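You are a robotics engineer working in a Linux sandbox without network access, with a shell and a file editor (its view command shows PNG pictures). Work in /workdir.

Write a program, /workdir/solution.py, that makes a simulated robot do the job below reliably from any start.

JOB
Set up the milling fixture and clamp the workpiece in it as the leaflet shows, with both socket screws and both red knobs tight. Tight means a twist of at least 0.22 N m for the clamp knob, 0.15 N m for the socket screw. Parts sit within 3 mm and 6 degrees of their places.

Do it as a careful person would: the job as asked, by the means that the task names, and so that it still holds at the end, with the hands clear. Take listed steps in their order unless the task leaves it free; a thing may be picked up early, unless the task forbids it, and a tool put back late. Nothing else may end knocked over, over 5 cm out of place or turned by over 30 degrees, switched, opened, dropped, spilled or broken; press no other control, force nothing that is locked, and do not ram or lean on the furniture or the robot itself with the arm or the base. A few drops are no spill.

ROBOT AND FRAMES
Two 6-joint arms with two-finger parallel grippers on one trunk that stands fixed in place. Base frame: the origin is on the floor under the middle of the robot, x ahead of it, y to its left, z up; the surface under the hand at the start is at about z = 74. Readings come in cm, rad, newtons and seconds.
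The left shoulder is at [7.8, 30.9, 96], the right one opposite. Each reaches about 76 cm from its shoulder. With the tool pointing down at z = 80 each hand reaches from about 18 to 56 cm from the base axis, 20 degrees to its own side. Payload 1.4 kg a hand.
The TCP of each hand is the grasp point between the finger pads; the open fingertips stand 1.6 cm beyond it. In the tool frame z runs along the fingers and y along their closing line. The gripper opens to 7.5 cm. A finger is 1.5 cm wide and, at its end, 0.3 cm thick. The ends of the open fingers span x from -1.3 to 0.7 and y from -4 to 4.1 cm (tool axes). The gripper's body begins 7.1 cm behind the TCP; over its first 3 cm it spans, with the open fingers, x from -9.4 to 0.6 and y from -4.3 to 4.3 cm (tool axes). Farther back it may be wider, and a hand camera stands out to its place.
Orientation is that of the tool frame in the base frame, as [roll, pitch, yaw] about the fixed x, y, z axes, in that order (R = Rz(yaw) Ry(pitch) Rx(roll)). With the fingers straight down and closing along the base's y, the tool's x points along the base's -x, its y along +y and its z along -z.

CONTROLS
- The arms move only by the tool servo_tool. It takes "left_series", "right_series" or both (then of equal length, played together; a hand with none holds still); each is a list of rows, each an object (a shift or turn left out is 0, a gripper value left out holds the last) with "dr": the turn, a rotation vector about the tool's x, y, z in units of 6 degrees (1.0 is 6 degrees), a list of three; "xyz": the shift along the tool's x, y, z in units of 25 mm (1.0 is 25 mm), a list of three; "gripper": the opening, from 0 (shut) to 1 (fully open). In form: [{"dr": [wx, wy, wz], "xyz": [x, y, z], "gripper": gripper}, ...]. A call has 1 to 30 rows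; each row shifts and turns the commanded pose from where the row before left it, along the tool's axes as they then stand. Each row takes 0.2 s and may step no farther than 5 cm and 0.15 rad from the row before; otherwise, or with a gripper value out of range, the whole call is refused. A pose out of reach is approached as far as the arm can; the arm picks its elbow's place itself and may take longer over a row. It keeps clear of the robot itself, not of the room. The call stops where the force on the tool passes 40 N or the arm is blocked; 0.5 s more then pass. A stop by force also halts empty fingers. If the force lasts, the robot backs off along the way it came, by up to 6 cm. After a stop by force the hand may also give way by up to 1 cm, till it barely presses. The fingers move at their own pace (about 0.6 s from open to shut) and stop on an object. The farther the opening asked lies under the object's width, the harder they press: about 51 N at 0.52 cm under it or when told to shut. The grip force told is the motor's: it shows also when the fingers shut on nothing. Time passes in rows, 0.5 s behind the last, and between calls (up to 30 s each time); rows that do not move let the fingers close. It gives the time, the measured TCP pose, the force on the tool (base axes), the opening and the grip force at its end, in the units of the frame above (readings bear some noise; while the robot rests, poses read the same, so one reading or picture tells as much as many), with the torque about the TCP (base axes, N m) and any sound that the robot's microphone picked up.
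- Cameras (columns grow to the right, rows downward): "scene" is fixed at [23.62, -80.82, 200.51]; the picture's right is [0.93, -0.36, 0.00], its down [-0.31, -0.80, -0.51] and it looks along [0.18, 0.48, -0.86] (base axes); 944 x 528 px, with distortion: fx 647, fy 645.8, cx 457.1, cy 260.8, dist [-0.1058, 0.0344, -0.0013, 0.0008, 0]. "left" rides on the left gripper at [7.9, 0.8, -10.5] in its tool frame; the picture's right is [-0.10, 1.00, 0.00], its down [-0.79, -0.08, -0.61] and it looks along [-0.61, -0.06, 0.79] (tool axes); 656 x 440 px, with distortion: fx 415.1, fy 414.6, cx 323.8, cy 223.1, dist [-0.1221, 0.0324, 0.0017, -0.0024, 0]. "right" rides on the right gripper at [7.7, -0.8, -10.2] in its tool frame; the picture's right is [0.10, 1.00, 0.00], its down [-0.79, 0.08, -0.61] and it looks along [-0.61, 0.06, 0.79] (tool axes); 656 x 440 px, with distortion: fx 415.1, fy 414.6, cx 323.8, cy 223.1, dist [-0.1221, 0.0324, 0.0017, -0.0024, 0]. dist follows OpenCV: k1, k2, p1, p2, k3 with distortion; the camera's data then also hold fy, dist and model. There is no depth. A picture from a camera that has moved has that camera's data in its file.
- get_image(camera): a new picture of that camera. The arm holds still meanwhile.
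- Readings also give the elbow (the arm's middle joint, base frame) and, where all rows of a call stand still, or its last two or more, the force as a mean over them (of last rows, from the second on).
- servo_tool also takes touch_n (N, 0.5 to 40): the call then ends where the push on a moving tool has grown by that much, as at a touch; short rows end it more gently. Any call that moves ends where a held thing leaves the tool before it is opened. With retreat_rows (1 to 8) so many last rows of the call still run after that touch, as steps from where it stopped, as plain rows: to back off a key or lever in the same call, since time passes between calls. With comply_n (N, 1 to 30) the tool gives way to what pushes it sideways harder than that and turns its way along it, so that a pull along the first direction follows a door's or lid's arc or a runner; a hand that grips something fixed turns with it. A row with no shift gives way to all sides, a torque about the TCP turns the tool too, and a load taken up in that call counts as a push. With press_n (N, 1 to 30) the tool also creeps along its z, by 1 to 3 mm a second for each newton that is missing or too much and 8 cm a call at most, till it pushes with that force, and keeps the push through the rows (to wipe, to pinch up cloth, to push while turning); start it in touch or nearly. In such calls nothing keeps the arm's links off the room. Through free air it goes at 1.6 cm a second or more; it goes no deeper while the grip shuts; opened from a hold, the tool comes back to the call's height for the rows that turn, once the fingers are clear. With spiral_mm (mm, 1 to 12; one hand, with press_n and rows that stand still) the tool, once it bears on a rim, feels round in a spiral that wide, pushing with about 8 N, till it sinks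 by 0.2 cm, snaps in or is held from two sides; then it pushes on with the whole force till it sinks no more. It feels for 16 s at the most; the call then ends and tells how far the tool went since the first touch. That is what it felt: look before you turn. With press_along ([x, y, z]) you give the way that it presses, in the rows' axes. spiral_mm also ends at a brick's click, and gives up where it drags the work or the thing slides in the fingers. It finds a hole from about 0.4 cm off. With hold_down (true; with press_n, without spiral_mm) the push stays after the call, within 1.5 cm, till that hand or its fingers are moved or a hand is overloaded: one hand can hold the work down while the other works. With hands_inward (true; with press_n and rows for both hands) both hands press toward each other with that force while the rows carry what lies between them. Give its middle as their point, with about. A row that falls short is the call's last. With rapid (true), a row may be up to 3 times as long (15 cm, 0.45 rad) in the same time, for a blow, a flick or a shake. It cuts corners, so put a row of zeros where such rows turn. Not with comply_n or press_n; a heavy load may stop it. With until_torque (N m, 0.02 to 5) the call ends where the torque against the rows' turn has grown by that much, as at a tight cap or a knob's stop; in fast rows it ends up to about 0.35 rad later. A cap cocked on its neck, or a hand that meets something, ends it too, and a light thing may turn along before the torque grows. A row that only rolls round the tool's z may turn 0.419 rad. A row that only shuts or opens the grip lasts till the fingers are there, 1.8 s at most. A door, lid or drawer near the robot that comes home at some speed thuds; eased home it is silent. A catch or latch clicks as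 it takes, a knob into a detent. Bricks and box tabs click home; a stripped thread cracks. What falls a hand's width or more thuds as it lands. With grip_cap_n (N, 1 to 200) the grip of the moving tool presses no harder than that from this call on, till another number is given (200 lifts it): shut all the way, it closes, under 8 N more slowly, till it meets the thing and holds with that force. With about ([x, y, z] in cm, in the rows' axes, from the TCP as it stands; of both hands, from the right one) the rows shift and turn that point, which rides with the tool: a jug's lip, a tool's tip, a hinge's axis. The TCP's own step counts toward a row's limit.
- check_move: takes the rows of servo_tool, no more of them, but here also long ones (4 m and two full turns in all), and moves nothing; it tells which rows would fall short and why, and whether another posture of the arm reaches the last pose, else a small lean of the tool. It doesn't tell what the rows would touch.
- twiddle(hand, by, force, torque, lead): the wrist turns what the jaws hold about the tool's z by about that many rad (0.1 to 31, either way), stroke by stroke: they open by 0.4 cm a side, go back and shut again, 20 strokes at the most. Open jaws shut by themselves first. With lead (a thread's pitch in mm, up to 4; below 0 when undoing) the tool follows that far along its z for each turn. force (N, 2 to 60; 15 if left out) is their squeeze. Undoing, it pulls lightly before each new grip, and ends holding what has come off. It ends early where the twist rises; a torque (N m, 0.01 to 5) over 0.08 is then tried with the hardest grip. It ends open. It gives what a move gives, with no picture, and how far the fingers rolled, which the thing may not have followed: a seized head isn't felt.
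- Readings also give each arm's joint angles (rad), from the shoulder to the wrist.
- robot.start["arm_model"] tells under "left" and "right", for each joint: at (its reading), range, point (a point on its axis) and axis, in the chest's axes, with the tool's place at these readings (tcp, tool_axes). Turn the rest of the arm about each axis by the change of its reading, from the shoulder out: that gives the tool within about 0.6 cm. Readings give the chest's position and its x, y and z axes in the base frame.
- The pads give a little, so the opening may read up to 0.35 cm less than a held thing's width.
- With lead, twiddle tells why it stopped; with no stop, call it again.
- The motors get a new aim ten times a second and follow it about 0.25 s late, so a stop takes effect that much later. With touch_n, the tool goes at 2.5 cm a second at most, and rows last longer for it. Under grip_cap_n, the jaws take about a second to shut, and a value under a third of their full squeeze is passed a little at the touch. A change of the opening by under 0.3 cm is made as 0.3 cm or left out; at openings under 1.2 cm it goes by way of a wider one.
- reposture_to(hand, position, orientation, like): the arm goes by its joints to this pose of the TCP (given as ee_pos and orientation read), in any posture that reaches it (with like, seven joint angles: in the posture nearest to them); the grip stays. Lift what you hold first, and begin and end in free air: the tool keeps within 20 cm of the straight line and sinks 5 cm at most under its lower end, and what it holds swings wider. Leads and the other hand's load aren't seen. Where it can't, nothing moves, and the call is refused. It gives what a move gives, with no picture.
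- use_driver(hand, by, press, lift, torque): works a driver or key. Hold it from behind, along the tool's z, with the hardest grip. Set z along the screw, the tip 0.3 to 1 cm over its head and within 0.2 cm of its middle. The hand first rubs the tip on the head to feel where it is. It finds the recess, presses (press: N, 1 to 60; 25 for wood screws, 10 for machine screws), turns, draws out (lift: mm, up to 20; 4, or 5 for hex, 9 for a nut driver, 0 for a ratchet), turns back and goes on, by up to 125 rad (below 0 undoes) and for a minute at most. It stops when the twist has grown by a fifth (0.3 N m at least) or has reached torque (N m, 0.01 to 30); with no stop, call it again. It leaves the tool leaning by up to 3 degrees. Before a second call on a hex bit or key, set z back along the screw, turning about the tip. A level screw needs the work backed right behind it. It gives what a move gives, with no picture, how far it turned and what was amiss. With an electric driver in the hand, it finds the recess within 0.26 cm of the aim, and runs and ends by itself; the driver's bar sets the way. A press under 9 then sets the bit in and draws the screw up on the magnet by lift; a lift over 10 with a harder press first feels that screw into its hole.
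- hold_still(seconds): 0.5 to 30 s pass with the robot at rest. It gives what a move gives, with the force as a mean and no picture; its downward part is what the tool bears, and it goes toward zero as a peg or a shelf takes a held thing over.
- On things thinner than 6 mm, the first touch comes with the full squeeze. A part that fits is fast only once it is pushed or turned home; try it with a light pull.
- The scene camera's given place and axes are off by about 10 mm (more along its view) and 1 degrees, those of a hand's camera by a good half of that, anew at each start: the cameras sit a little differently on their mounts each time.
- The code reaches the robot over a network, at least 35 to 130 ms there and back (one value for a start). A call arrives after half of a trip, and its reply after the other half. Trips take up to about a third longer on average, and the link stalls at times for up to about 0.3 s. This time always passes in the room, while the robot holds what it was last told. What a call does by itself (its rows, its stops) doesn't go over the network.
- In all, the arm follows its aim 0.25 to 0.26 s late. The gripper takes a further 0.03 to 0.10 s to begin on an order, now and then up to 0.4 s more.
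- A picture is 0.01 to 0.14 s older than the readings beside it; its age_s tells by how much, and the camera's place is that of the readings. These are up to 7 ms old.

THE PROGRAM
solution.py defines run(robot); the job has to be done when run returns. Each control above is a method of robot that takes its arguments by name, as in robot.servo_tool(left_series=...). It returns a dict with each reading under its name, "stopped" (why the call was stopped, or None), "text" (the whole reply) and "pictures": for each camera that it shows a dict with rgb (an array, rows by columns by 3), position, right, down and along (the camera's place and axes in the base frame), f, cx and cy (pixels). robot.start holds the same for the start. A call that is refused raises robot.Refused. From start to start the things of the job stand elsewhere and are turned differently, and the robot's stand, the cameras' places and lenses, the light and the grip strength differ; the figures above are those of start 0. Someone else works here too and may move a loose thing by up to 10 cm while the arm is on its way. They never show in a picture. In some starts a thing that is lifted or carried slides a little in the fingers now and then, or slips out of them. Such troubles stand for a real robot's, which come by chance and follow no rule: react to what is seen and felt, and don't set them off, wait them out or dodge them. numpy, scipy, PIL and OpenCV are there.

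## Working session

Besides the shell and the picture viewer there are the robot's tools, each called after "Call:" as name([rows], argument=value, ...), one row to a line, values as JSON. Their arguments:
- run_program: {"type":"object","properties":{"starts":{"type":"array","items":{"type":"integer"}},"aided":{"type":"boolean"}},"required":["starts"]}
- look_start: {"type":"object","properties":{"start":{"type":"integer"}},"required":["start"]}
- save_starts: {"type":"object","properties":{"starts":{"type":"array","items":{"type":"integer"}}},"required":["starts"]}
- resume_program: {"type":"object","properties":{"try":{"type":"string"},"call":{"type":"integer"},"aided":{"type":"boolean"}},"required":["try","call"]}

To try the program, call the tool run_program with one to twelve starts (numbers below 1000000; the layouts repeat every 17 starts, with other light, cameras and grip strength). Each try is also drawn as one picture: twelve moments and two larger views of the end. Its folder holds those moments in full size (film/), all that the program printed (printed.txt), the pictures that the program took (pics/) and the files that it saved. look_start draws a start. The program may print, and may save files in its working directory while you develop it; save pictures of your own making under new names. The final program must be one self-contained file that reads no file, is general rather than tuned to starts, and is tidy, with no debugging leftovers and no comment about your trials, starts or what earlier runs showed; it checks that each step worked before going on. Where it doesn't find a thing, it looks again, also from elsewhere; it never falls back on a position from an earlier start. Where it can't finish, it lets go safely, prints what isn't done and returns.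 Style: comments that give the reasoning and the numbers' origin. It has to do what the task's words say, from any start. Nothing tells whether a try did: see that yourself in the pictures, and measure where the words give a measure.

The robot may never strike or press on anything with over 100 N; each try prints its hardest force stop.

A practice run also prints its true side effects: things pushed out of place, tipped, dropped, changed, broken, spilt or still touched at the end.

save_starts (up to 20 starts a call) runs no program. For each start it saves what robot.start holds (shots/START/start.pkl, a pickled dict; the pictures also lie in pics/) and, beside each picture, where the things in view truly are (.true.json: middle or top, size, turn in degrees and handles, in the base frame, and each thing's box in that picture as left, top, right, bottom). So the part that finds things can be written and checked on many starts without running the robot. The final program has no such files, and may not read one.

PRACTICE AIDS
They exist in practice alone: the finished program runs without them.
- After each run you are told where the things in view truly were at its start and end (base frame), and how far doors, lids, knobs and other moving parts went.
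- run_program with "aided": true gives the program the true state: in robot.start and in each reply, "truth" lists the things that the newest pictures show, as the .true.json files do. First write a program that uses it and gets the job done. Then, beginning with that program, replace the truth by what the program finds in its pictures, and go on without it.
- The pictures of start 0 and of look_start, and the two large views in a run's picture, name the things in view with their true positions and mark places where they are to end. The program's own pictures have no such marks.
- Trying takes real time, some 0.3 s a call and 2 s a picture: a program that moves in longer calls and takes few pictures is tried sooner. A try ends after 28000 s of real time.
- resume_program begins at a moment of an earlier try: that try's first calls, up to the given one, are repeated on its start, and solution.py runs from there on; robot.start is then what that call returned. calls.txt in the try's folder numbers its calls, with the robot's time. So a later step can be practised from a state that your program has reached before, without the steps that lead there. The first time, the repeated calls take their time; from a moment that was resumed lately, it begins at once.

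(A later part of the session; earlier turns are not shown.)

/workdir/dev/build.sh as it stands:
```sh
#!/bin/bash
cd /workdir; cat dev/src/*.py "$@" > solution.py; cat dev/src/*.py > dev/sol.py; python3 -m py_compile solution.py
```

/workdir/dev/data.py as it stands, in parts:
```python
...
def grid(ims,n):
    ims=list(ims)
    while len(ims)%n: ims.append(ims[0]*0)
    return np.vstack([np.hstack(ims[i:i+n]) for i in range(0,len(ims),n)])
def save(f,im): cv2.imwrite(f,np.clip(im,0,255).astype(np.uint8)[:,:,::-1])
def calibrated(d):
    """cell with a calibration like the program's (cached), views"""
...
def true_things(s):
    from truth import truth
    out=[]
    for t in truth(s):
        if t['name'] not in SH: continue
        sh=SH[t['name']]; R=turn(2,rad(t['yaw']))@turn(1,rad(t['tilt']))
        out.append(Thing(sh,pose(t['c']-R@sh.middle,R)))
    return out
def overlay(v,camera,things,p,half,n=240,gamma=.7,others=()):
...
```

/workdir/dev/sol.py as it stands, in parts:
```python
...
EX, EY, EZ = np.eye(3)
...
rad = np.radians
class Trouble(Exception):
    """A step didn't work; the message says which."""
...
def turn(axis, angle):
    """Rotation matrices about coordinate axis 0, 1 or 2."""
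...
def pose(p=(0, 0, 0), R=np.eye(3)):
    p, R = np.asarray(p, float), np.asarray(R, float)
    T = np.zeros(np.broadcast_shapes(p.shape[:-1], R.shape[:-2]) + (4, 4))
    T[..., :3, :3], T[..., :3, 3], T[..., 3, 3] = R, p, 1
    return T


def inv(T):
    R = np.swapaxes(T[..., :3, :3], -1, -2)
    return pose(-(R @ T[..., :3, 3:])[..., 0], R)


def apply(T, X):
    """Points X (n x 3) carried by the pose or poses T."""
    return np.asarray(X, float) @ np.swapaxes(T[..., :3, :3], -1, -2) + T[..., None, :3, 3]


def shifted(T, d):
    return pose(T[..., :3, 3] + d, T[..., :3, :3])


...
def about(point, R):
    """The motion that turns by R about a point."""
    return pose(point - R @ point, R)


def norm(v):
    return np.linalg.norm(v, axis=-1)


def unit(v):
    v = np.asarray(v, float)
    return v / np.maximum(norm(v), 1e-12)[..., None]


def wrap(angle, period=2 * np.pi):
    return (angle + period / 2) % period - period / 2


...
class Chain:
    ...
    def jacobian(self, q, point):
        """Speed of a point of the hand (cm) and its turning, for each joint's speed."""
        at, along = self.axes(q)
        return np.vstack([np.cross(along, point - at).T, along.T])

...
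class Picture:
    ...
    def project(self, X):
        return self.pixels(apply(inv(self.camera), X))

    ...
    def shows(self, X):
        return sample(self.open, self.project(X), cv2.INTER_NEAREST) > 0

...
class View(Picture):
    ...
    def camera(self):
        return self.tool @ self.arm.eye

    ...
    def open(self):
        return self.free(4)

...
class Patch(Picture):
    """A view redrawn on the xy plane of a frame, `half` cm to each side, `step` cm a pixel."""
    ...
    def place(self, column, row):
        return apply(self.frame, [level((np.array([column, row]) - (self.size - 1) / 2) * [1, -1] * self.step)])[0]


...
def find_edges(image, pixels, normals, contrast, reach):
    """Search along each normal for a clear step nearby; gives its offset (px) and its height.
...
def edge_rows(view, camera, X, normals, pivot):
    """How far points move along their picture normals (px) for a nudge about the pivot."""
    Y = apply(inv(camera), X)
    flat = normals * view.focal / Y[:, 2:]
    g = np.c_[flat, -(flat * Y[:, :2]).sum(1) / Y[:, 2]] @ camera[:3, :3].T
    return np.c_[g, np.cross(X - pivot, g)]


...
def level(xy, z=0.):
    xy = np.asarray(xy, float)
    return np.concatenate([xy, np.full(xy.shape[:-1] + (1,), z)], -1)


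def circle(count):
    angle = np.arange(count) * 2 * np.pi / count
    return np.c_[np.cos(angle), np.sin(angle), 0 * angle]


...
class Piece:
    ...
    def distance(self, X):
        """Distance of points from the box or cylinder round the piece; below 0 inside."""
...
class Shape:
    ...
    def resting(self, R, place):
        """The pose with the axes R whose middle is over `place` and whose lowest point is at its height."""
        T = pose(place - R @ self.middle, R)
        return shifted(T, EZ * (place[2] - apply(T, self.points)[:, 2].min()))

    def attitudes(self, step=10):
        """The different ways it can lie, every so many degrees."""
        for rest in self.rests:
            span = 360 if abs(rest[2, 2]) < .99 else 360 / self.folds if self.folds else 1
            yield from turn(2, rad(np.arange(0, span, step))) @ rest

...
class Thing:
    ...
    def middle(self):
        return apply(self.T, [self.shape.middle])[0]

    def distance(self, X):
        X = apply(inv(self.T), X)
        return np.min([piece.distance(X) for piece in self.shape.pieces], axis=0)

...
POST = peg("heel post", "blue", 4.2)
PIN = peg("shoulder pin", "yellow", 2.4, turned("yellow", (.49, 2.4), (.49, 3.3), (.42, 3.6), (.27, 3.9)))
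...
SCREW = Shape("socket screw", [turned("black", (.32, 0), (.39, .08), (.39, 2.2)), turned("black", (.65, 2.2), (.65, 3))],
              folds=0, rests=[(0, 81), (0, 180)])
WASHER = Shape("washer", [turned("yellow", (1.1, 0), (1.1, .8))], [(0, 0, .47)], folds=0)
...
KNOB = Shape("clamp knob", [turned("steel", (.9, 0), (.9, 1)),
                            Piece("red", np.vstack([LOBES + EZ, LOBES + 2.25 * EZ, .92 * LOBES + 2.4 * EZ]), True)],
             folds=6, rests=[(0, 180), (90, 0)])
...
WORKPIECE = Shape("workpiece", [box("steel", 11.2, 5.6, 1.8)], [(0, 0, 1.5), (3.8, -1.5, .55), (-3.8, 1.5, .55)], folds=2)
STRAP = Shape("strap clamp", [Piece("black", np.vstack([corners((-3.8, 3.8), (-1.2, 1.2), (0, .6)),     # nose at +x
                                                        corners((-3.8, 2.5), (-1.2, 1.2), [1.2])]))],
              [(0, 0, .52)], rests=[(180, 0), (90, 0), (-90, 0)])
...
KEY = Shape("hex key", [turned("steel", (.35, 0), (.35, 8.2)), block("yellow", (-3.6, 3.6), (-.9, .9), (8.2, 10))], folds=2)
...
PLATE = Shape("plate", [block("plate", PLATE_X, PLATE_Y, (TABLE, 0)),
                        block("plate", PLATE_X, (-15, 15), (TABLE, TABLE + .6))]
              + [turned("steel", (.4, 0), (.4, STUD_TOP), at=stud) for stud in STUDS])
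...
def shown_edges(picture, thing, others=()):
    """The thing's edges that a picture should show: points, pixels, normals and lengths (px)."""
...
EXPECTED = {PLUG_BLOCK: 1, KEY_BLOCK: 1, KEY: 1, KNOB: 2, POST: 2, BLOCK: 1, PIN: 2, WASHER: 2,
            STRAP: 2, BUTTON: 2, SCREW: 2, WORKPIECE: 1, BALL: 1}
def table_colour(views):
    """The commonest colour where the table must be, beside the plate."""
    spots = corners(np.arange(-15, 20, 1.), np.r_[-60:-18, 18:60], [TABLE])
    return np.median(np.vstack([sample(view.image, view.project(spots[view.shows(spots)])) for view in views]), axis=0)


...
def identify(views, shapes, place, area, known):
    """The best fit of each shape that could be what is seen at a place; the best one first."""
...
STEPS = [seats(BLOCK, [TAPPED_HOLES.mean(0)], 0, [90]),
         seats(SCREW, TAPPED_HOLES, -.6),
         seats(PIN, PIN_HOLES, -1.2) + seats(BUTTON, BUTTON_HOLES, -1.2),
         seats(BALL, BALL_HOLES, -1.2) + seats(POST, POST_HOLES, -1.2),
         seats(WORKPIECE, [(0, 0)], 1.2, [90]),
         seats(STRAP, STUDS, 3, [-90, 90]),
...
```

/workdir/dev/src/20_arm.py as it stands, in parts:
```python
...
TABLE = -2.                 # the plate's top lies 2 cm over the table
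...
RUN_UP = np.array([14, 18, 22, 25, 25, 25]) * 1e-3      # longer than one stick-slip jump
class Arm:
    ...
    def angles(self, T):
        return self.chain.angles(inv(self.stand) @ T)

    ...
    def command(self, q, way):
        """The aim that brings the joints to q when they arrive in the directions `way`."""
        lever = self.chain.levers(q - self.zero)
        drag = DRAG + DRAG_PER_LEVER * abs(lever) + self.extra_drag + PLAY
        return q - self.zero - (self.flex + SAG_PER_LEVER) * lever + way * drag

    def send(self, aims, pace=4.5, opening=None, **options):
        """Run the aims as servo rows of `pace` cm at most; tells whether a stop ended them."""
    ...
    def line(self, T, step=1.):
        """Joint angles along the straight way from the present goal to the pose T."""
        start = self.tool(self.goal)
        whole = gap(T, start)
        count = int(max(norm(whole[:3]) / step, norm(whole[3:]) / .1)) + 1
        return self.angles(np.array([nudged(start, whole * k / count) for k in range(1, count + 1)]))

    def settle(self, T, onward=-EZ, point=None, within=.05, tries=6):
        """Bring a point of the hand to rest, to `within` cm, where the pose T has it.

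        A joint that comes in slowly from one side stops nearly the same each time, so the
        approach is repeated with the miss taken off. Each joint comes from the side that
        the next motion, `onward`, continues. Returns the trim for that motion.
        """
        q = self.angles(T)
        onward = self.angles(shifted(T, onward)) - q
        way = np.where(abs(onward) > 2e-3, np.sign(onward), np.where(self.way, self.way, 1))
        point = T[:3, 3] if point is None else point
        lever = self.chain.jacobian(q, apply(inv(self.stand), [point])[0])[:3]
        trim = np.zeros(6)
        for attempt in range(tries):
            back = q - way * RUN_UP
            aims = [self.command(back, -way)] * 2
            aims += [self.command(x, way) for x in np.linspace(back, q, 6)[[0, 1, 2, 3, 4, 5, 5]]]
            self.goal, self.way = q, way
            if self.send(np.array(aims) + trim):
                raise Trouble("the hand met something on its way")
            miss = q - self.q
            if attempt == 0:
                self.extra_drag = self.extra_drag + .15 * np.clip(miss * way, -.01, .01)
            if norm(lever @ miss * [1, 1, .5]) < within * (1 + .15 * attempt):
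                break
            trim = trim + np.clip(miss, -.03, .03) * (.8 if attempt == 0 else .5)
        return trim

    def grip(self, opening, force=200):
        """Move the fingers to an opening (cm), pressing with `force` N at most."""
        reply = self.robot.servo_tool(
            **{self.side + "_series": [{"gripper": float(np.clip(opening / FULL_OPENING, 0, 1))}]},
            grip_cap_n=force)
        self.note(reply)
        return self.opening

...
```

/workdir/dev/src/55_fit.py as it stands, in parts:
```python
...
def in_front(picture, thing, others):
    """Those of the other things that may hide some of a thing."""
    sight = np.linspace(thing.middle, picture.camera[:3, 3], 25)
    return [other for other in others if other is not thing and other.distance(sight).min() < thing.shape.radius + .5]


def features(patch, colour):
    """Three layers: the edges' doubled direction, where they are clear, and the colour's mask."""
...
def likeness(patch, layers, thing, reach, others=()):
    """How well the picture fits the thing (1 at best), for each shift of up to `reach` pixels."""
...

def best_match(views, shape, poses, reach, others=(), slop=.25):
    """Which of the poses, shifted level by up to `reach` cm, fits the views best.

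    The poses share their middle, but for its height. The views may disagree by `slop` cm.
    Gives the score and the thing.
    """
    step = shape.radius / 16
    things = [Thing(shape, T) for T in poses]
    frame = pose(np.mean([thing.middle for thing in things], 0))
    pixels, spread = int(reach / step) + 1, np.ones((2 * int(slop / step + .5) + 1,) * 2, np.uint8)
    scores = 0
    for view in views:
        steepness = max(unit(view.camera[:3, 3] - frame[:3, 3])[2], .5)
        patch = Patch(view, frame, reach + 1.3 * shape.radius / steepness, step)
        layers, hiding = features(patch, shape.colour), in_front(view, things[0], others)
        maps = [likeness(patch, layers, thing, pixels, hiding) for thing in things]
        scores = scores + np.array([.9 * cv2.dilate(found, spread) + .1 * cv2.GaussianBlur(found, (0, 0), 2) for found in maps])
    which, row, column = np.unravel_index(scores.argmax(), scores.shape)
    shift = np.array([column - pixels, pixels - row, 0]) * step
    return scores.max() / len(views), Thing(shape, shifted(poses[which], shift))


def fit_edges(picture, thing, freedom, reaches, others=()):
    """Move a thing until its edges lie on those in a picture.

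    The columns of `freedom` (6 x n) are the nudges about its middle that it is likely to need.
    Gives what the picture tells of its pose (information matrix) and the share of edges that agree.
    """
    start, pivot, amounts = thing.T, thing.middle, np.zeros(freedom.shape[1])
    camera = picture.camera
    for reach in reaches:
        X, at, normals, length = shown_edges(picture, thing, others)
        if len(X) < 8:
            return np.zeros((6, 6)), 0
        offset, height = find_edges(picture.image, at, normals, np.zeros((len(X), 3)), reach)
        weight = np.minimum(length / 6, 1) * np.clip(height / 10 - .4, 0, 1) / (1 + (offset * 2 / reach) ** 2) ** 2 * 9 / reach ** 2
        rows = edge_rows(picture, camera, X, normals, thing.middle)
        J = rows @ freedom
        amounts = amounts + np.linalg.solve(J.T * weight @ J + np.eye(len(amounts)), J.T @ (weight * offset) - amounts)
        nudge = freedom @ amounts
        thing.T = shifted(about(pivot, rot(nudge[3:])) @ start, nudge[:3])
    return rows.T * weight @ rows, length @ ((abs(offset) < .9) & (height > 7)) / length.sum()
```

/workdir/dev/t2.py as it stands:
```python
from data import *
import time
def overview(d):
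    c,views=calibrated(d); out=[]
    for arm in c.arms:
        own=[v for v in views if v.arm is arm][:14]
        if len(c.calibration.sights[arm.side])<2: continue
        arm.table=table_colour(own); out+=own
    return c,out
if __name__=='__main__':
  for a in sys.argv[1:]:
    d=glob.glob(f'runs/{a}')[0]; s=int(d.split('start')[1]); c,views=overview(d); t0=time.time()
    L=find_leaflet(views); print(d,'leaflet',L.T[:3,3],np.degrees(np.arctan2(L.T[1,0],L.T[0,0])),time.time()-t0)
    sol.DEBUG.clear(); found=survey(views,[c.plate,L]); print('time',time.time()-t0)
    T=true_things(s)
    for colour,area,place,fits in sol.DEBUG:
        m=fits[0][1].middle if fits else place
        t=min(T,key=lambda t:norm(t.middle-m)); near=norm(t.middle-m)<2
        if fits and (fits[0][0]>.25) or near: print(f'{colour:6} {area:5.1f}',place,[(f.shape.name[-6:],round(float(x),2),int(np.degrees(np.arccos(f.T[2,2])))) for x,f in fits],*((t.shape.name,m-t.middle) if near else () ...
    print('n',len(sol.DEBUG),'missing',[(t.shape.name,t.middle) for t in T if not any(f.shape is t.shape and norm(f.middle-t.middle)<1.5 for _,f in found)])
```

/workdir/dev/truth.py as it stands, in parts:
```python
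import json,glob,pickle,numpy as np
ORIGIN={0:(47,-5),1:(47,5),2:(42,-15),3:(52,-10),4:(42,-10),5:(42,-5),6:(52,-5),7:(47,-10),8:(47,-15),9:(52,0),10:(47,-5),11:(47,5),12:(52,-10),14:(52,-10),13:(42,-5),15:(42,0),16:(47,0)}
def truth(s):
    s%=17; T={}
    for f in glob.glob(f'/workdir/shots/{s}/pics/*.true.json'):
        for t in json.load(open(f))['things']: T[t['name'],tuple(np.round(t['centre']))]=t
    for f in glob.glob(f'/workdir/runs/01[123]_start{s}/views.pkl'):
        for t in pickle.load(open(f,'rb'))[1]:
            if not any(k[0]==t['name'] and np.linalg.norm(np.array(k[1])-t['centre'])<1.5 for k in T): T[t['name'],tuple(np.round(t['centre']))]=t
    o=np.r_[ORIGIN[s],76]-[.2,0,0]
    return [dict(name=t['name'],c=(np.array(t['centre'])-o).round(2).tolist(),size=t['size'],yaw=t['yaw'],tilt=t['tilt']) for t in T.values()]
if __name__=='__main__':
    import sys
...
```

```bash
cd /workdir && cat > dev/t1.py <<'E'
from data import *
from truth import ORIGIN
for s,sh in ((3,WORKPIECE),(3,STRAP),(6,POST),(7,WORKPIECE),(8,STRAP),(12,WORKPIECE),(14,PIN),(16,WASHER),(8,SCREW),(9,SCREW),(11,SCREW)):
    T=true_things(s); o=np.r_[ORIGIN[s],76]-[.2,0,0]
    for t in T:
        if t.shape is not sh: continue
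        b=[t.middle+o-[7.8,y,96] for y in (30.9,-30.9)]; r=[norm(x[:2]) for x in b]
        near=[(u.shape.name[-6:],round(float(u.distance(apply(t.T,t.shape.skin)).min()),1)) for u in T+[Thing(PLATE,pose())] if u is not t and u.distance(apply(t.T,t.shape.skin)).min()<4]
        print(s,sh.name[-6:],t.middle[:2],'r',np.round(r,1),'mis',[int(np.degrees(wrap(np.arctan2(t.T[1,0],t.T[0,0])-np.arctan2(x[1],x[0]),np.pi))) for x in b],near)
E
python3 dev/t1.py
```

```text
3 kpiece [21.8 12.2] r [71.8 73.7] mis [-68, 61] []
3  clamp [  3.2 -28.4] r [83.8 47.8] mis [-32, -78] [(' screw', 3.4)]
3  clamp [ 18. -15.] r [83.5 62.3] mis [12, -35] []
6 l post [11.8 10. ] r [61.5 66.4] mis [-70, 52] [('plate', 2.1)]
6 l post [ 5.6 41.3] r [49.9 83.5] mis [18, -28] []
7 kpiece [17.  23.6] r [58.6 71.5] mis [71, 15] []
8  clamp [-11.3 -28.3] r [79.2 30.3] mis [-62, 72] []
8  clamp [ 18.8 -13.4] r [82.8 57.9] mis [-64, 67] []
12 kpiece [26.6 22. ] r [73.1 82.6] mis [-85, 48] []
14 er pin [-15.   14.9] r [38.9 46.1] mis [41, -50] [('button', 2.7)]
14 er pin [20.4  7. ] r [72.8 70.2] mis [-88, 40] []
16 washer [-14.3 -14.7] r [51.9 29.5] mis [-69, 15] []
16 washer [19.8  0.6] r [66.1 66.7] mis [-62, 61] []
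8  screw [-16.4 -15.8] r [65.7 22.6] mis [-79, 30] []
8  screw [ 19.5 -31.6] r [97.1 60.6] mis [19, -17] []
9  screw [  3.8 -53.5] r [97.  52.9] mis [-42, -77] []
9  screw [13.3 -3.8] r [67.  63.4] mis [-17, -74] [('plate', 3.1)]
11  screw [ 18.  -18.9] r [72.5 59.5] mis [-47, 77] []
11  screw [12.7 -2.7] r [59.1 61.4] mis [67, 6] [('plate', 2.3)]
```

```bash
cd /workdir
python3 - <<'E'
s=open('/workdir/dev/src/20_arm.py').read()
i=s.index('    def settle('); j=s.index('    def grip(')
s=s[:i]+'''    def settle(self, T, point, within=.1, tries=6, trim=0):
        """Come down to rest so that a point of the hand is within `within` cm of where T has it.

        A joint that comes in slowly from one side stops nearly the same each time, so the
        approach is repeated with the miss taken off. Each joint comes from the side from
        which it would go on downward. Returns the trim, for going on.
        """
        q, over = self.angles(np.array([T, shifted(T, EZ)]))
        way = np.where(abs(q - over) > 2e-3, np.sign(q - over), np.where(self.way, self.way, 1))
        back = q - way * np.maximum(abs(q - over), RUN_UP)
        lever = self.chain.jacobian(q, apply(inv(self.stand), [point])[0])[:3]
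        for attempt in range(tries):
            aims = [self.command(back, -way)] * 2 if attempt or (way != self.way).any() else []
            aims += [self.command(x, way) for x in np.linspace(back, q, 6)[[0, 1, 2, 3, 4, 5, 5]]]
            self.goal, self.way = q, way
            if self.send(np.array(aims) + trim):
                raise Trouble("the hand met something on its way")
            miss = q - self.q
            if norm(lever @ miss * [1, 1, .4]) < within * (1 + .15 * attempt):
                break
            trim = trim + np.clip(miss, -.03, .03) * max(.8 - .25 * attempt, .35)
        return trim

    def sink(self, T, trim=0, step=.4):
        """Go on straight down to T. The joints that hardly move keep their side, and so their place."""
        path = self.line(T, step)
        way = np.where(abs(path[-1] - self.goal) > 4e-3, np.sign(path[-1] - self.goal), self.way)
        self.goal, self.way = path[-1], way
        return self.send(self.command(path, way) + trim)

'''+s[j:]
open('/workdir/dev/src/20_arm.py','w').write(s)
s=open('/workdir/dev/src/55_fit.py').read()
i=s.index('def best_match('); j=s.index('def fit_edges(')
s=s[:i]+'''def best_match(views, shape, poses, reach, others=(), plane=np.eye(3), slop=.25):
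    """Which of the poses, shifted by up to `reach` cm in a plane, fits the views best.

    The poses lie near one another. The views may disagree by `slop` cm. Gives the score and the thing.
    """
    step = shape.radius / 16
    things = [Thing(shape, T) for T in poses]
    frame = pose(np.mean([thing.middle for thing in things], 0), plane)
    pixels, spread = int(reach / step) + 1, np.ones((2 * int(slop / step + .5) + 1,) * 2, np.uint8)
    scores = 0
    for view in views:
        steepness = max(unit(view.camera[:3, 3] - frame[:3, 3]) @ plane[:, 2], .5)
        patch = Patch(view, frame, reach + 1.3 * shape.radius / steepness, step)
        layers, hiding = features(patch, shape.colour), in_front(view, things[0], others)
        maps = [likeness(patch, layers, thing, pixels, hiding) for thing in things]
        scores = scores + np.array([.9 * cv2.dilate(m, spread) + .1 * cv2.GaussianBlur(m, (0, 0), 2) for m in maps])
    which, row, column = np.unravel_index(scores.argmax(), scores.shape)
    return scores.max() / len(views), Thing(shape, shifted(poses[which], plane @ [column - pixels, pixels - row, 0] * step))


def facing(view, place):
    """Axes whose z points from a place to the camera."""
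    z = unit(view.camera[:3, 3] - place)
    x = unit(np.cross(z, view.camera[:3, 1]))
    return np.c_[x, np.cross(z, x), z]


'''+s[j:]
s=s.replace('''    return rows.T * weight @ rows, length @ ((abs(offset) < .9) & (height > 7)) / length.sum()
''','''    return length @ ((abs(offset) < .9) & (height > 7)) / length.sum()


def refine(view, thing, freedom, others=()):
    """Fit a thing that `best_match` has placed; gives the share of its edges that agree."""
    coarse = max(thing.shape.radius / 8 * view.focal[0] / norm(view.camera[:3, 3] - thing.middle), 5)
    return fit_edges(view, thing, freedom, np.r_[np.geomspace(coarse, 2, 10).round(), 2, 2], in_front(view, thing, others))
''').replace('''    Gives what the picture tells of its pose (information matrix) and the share of edges that agree.
''','''    Gives the share of its edges that agree.
''').replace("return np.zeros((6, 6)), 0\n        offset","return 0\n        offset").replace('''        rows = edge_rows(picture, camera, X, normals, thing.middle)
        J = rows @ freedom
''','''        J = edge_rows(picture, camera, X, normals, thing.middle) @ freedom
''')
open('/workdir/dev/src/55_fit.py','w').write(s)
E
dev/build.sh; cat > dev/t5.py <<'E'
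from t2 import *
c,views=calibrated('runs/014_start9')
for arm in c.arms: arm.table=table_colour([v for v in views if v.arm is arm][:14])
ims=[]; things=true_things(9); np.set_printoptions(precision=2)
for t in things[:17]:
    p=t.middle; cand=[]
    for v in views:
        u=v.project([p])[0]; d=v.camera[:3,3]-p
        if norm(d)<21 and v.shows(p+t.shape.radius*.7*circle(8)).mean()>.8 and apply(inv(v.camera),[p])[0,2]>0 and unit(d)[2]>.2: cand.append((unit(d)[2],v))
    cand.sort(key=lambda x:x[0]); out=[]; oth=[o for o in things if o is not t]+[c.plate]
    for e,v in cand[:3]:
        t0=time.time()
        fits=sorted([best_match([v],sh,[sh.resting(R,level(p[:2],TABLE)) for R in sh.attitudes()],1,oth,facing(v,p),0) for sh in EXPECTED if sh.colour==t.shape.colour and sh is not KEY],key=lambda f:-f[0])
        x,u=fits[0]; share=refine(v,u,np.diag([.4,.4,.4,.05,.05,.1]),oth); d=u.middle-p
        out.append(f"e{np.degrees(np.arcsin(e)):.0f} {u.shape.name[-4:] if u.shape is not t.shape else ''}{x:.2f}/{fits[1][0] if len(fits)>1 else 0:.2f} sh{share:.2f} depth{d@facing(v,p)[:,2]:+.2f} tilt{np.degrees(np.arccos(u.T[2,2])):.0f}")
        ims.append(overlay(v,v.camera,[u],p,t.shape.radius+.4,200,others=oth))
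    print(t.shape.name[-6:],' | '.join(out))
save('v/a.png',grid(ims,8))
E
python3 dev/t5.py
```

```text
Traceback (most recent call last):
  File "/workdir/dev/t5.py", line 16, in <module>
    ims.append(overlay(v,v.camera,[u],p,t.shape.radius+.4,200,others=oth))
               ~~~~~~~^^^^^^^^^^^^^^^^^^^^^^^^^^^^^^^^^^^^^^^^^^^^^^^^^^^
  File "/workdir/dev/data.py", line 54, in overlay
    X=shown_edges(v,camera,t,others)[0]-camera[:3,3]; X=X/(X@z)[:,None]*norm(p-camera[:3,3])
      ~~~~~~~~~~~^^^^^^^^^^^^^^^^^^^
TypeError: shown_edges() takes from 2 to 3 positional arguments but 4 were given
```

View /workdir/v/a.png

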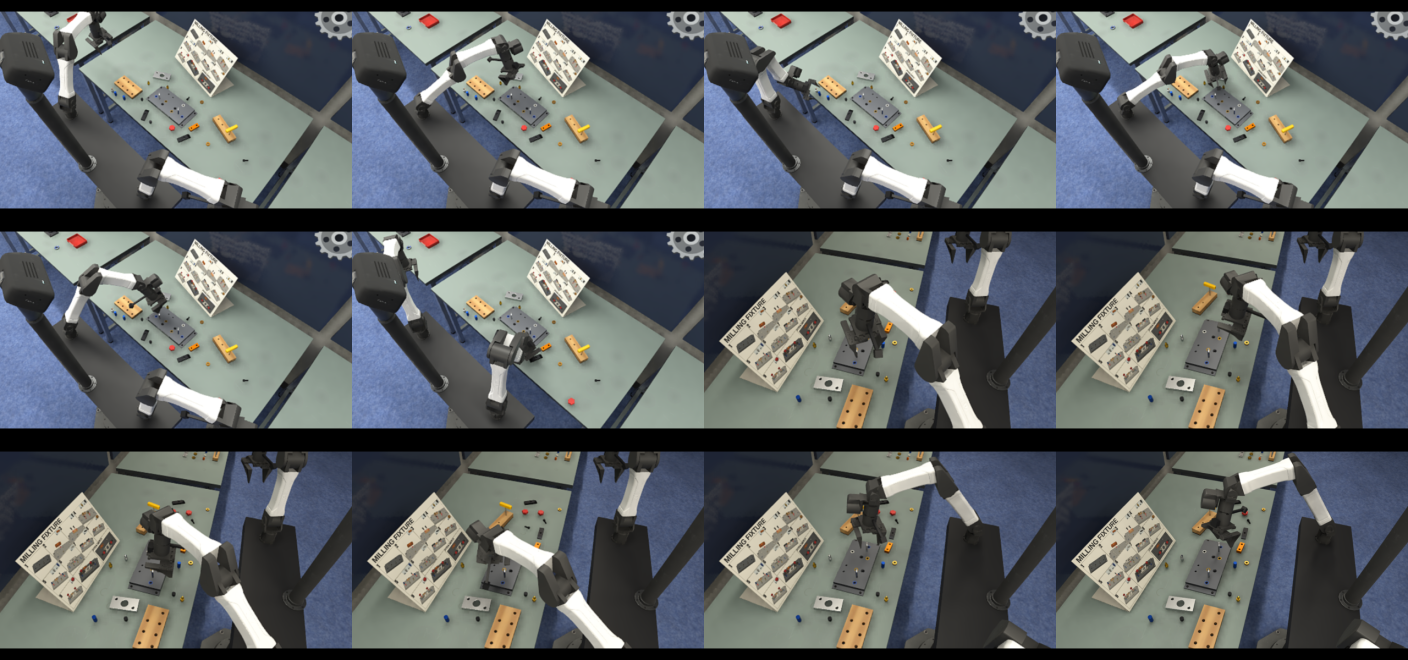

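```bash
cd /workdir && sed -i 's/X=shown_edges(v,camera,t,others)/X=shown_edges(v,t,others)/' dev/data.py && python3 dev/t5.py
```

```text
button e15 0.53/0.48 sh0.68 depth-0.28 tilt0 | e24 0.64/0.59 sh0.33 depth-0.49 tilt91 | e51 0.67/0.59 sh0.81 depth-0.34 tilt2
button e12 0.64/0.45 sh0.81 depth-0.50 tilt0 | e12 0.49/0.33 sh0.74 depth-0.57 tilt2 | e13 0.57/0.35 sh0.62 depth-0.24 tilt2
er pin e14 0.49/0.35 sh0.26 depth-0.39 tilt91 | e40 0.57/0.36 sh0.78 depth-0.18 tilt2 | e49 0.59/0.33 sh0.83 depth-0.44 tilt2
er pin e16 0.42/0.34 sh0.75 depth-0.17 tilt1 | e17 0.49/0.44 sh0.41 depth-0.34 tilt92 | e19 0.38/0.36 sh0.00 depth-0.36 tilt90
l post e14 0.53/0.00 sh0.55 depth-0.35 tilt91 | e51 0.67/0.00 sh0.94 depth-0.33 tilt0 | e82 0.76/0.00 sh0.93 depth-0.25 tilt2
l post e20 0.55/0.00 sh0.45 depth+0.06 tilt179 | e23 0.57/0.00 sh0.88 depth-0.25 tilt1 | e24 0.51/0.00 sh0.75 depth-0.37 tilt1
g ball e15 0.26/0.08 sh0.25 depth-0.25 tilt91 | e21 0.29/0.08 sh0.32 depth-0.34 tilt90 | e30 0.34/0.11 sh0.70 depth-0.07 tilt2
kpiece e23 0.36/0.33 sh0.66 depth-0.19 tilt0 | e37 0.35/0.27 sh0.55 depth-0.34 tilt1
 clamp e15 0.69/0.47 sh0.76 depth-0.27 tilt1 | e19 0.68/0.39 sh0.87 depth-0.42 tilt0 | e22 0.60/0.46 sh0.60 depth+0.67 tilt180
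washer e27 0.71/0.42 sh0.73 depth-0.44 tilt1 | e27 0.69/0.43 sh0.86 depth-0.36 tilt1 | e36 0.69/0.43 sh0.86 depth-0.40 tilt2
 clamp e15 0.55/0.35 sh0.82 depth-0.36 tilt1 | e20 0.74/0.33 sh0.84 depth-0.67 tilt1 | e63 0.71/0.31 sh0.64 depth+0.38 tilt4
 block e18 0.57/0.46 sh0.67 depth-0.15 tilt1 | e47 0.75/0.36 sh0.97 depth+0.02 tilt0 | e53 0.56/0.31 sh0.76 depth+0.04 tilt1
p knob e19 0.64/0.00 sh0.47 depth+0.00 tilt1 | e26 0.66/0.00 sh0.40 depth-0.21 tilt1 | e75 0.85/0.00 sh0.46 depth-0.01 tilt2
p knob e15 0.62/0.00 sh0.42 depth+0.04 tilt4 | e23 0.60/0.00 sh0.43 depth-0.02 tilt1 | e32 0.67/0.00 sh0.39 depth-0.06 tilt1
 screw e18 0.84/0.70 sh0.78 depth+0.23 tilt81 | e24 0.72/0.57 sh0.37 depth+0.34 tilt80 | e68 0.76/0.50 sh0.81 depth-0.02 tilt81
 screw e24 0.73/0.64 sh0.33 depth+0.54 tilt81
washer e17 0.66/0.41 sh0.56 depth-0.24 tilt2 | e53 0.75/0.46 sh0.81 depth-0.27 tilt3 | e74 0.79/0.61 sh0.76 depth-0.19 tilt2
```

```bash
cd /workdir && cat > dev/t6.py <<'E'
from t2 import *
import collections
c,views=calibrated('runs/014_start9')
for arm in c.arms: arm.table=table_colour([v for v in views if v.arm is arm][:14])
ims=[]; things=true_things(9); res=collections.defaultdict(list); done=collections.Counter()
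for t in things[:17]:
    p=t.middle; oth=[o for o in things if o is not t]+[c.plate]
    if t.shape is SCREW:
        t=identify(views,[SCREW],p,4,[c.plate])[0][1]; p=t.middle
    for v in views:
        d=v.camera[:3,3]-p
        if not(norm(d)<23 and v.shows(p+t.shape.radius*.7*circle(8)).mean()>.8 and apply(inv(v.camera),[p])[0,2]>0): continue
        F=facing(v,p); x,u=best_match([v],t.shape,[about(p,turn(2,rad(a)))@t.T for a in ((0,) if t.shape not in(KNOB,SCREW) else range(-30,30,4))],.8,oth,F,0)
        fr=np.zeros((6,4)); fr[:3,:2]=F[:,:2]*.5; fr[5,2]=.05; fr[:3,3]=F[:,2]*.01
        sh=refine(v,u,fr,oth)
        if x<.25: continue
        X,at,n,L=shown_edges(v,u,in_front(v,u,oth)); Y=apply(inv(u.T),X); out=np.sign(((at-v.project([u.middle]))*n).sum(1))
        if done[t.shape]<3 and unit(d)[2]<.9 and t.shape in (KNOB,STRAP,WORKPIECE,SCREW): ims.append(overlay(v,v.camera,[u],u.middle,t.shape.radius+.2,380,others=oth)); done[t.shape]+=1
        for g,img in ((1,v.image),(2,cv2.GaussianBlur((v.rgb/255.).astype(np.float32)**2.2*255,(0,0),.7))):
            off,h=find_edges(img,at,n,np.zeros((len(X),3)),3)
            side=abs(n@unit(v.project([u.middle+u.T[:3,2]])[0]-v.project([u.middle])[0]))<.3
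            k=side&(h>6)&(abs(off)<2.5)
            for r in np.unique(norm(Y[:,:2]).round(1)) if not t.shape.folds else ():
                m=k&(norm(Y[:,:2]).round(1)==r)
                if m.sum()>3 and abs(out[m].mean())<.7: res[t.shape.name[-6:],float(r),g].append((np.median((off*out)[m&(out*n[:,0]>0)])+np.median((off*out)[m&(out*n[:,0]<0)]))/2*norm(d)/415)
for k in sorted(res):
    if k[2]==1: print(k[:2],len(res[k]),f'{np.nanmedian(res[k]):+.3f} sd {np.nanstd(res[k]):.3f}  linear {np.nanmedian(res[k[:2]+(2,)]):+.3f}')
save('v/a.png',grid(ims,4))
E
python3 dev/t6.py 2>&1 | grep -v -i warn
```

```text
  return _methods._mean(a, axis=axis, dtype=dtype,
  ret = ret.dtype.type(ret / rcount)
  return np.nanmean(a, axis, out=out, keepdims=keepdims)
(' screw', 0.4) 1 -0.009 sd 0.000  linear +0.027
(' screw', 0.6) 3 +0.007 sd 0.016  linear +0.039
(' screw', 0.7) 1 +0.009 sd 0.000  linear +nan
('button', 0.5) 7 -0.007 sd 0.006  linear -0.001
('button', 0.8) 10 -0.019 sd 0.015  linear -0.001
('er pin', 0.3) 3 -0.017 sd 0.014  linear -0.023
('er pin', 0.5) 10 -0.007 sd 0.007  linear +0.006
('er pin', 0.8) 11 -0.021 sd 0.014  linear -0.006
('g ball', 0.3) 3 +0.003 sd 0.009  linear +0.009
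('g ball', 0.5) 2 +0.004 sd 0.000  linear +0.008
('g ball', 0.6) 4 +0.025 sd 0.006  linear +0.027
('g ball', 0.8) 4 -0.021 sd 0.019  linear -0.021
('l post', 0.5) 6 -0.002 sd 0.012  linear +0.005
('l post', 0.8) 8 -0.013 sd 0.009  linear -0.001
('washer', 1.1) 7 -0.021 sd 0.017  linear -0.008
```

View /workdir/v/a.png

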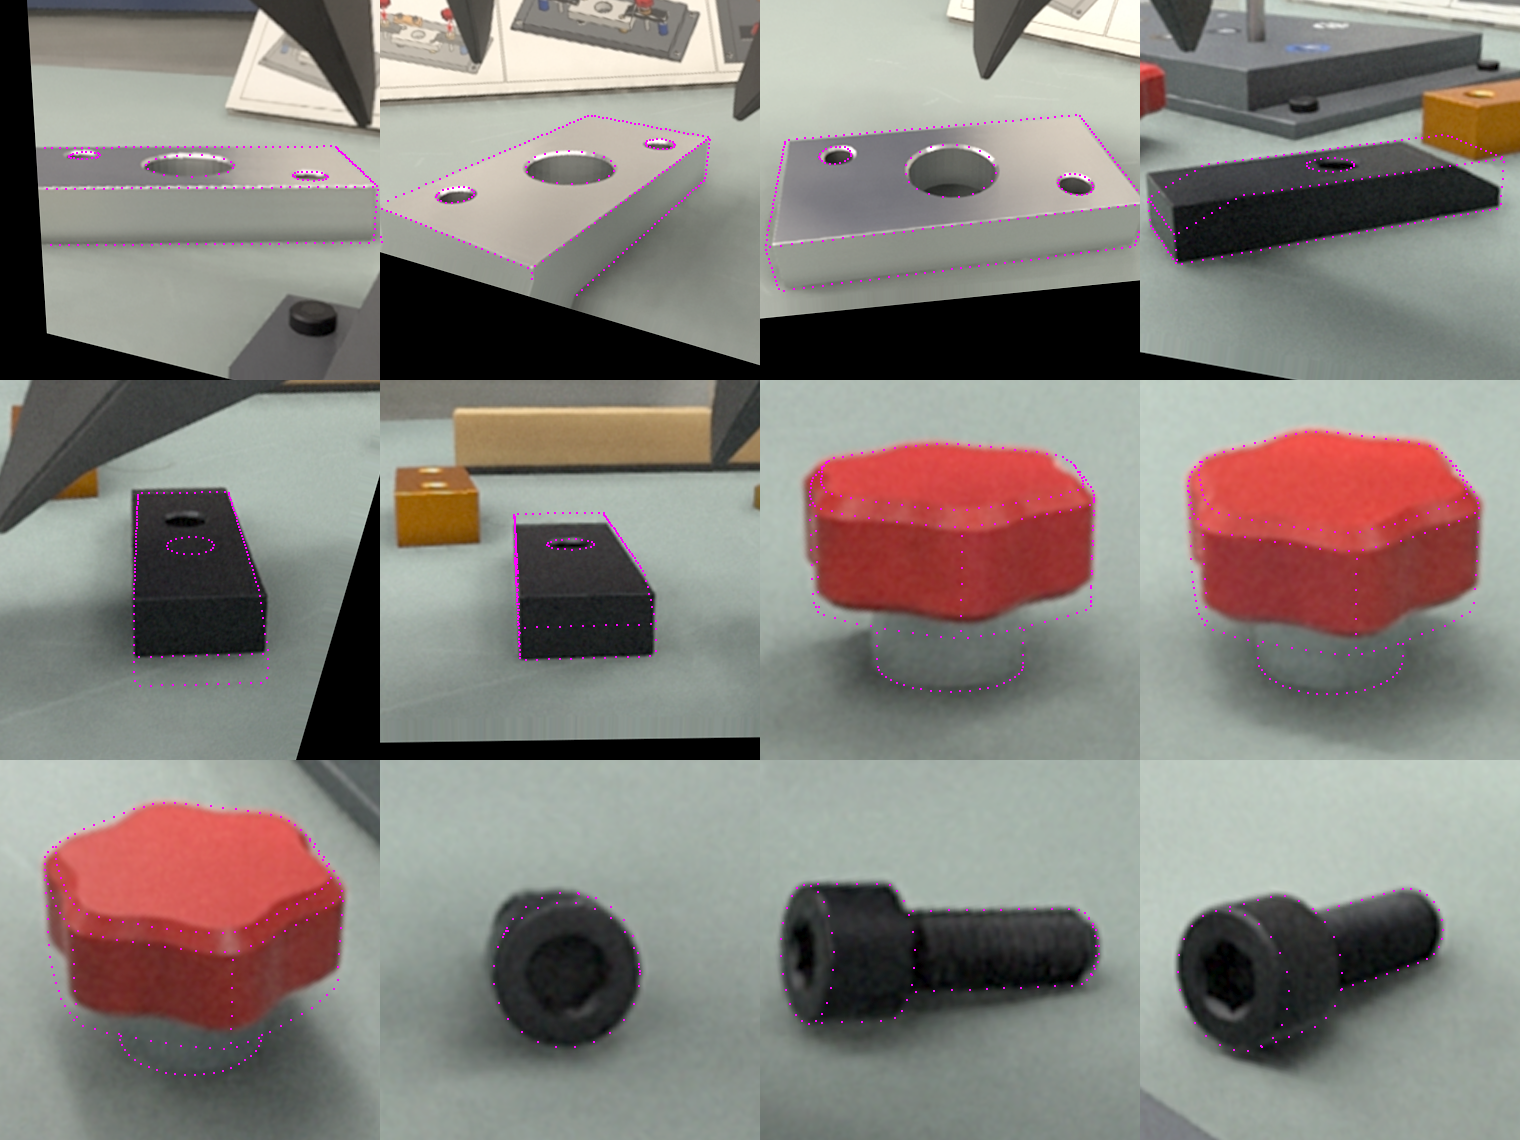

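```bash
cd /workdir && ls && wc -l dev/src/*.py && cat dev/build.sh
```

```text
__pycache__
dev
pics
runs
shots
solution.py
start0
v
   98 dev/src/00_head.py
   96 dev/src/10_chain.py
  181 dev/src/20_arm.py
  171 dev/src/30_view.py
  222 dev/src/40_shapes.py
  145 dev/src/50_calib.py
  104 dev/src/55_fit.py
  106 dev/src/60_find.py
   76 dev/src/70_plan.py
  103 dev/src/72_grips.py
  155 dev/src/75_cell.py
 1457 total
#!/bin/bash
cd /workdir; cat dev/src/*.py "$@" > solution.py; cat dev/src/*.py > dev/sol.py; python3 -m py_compile solution.py
```

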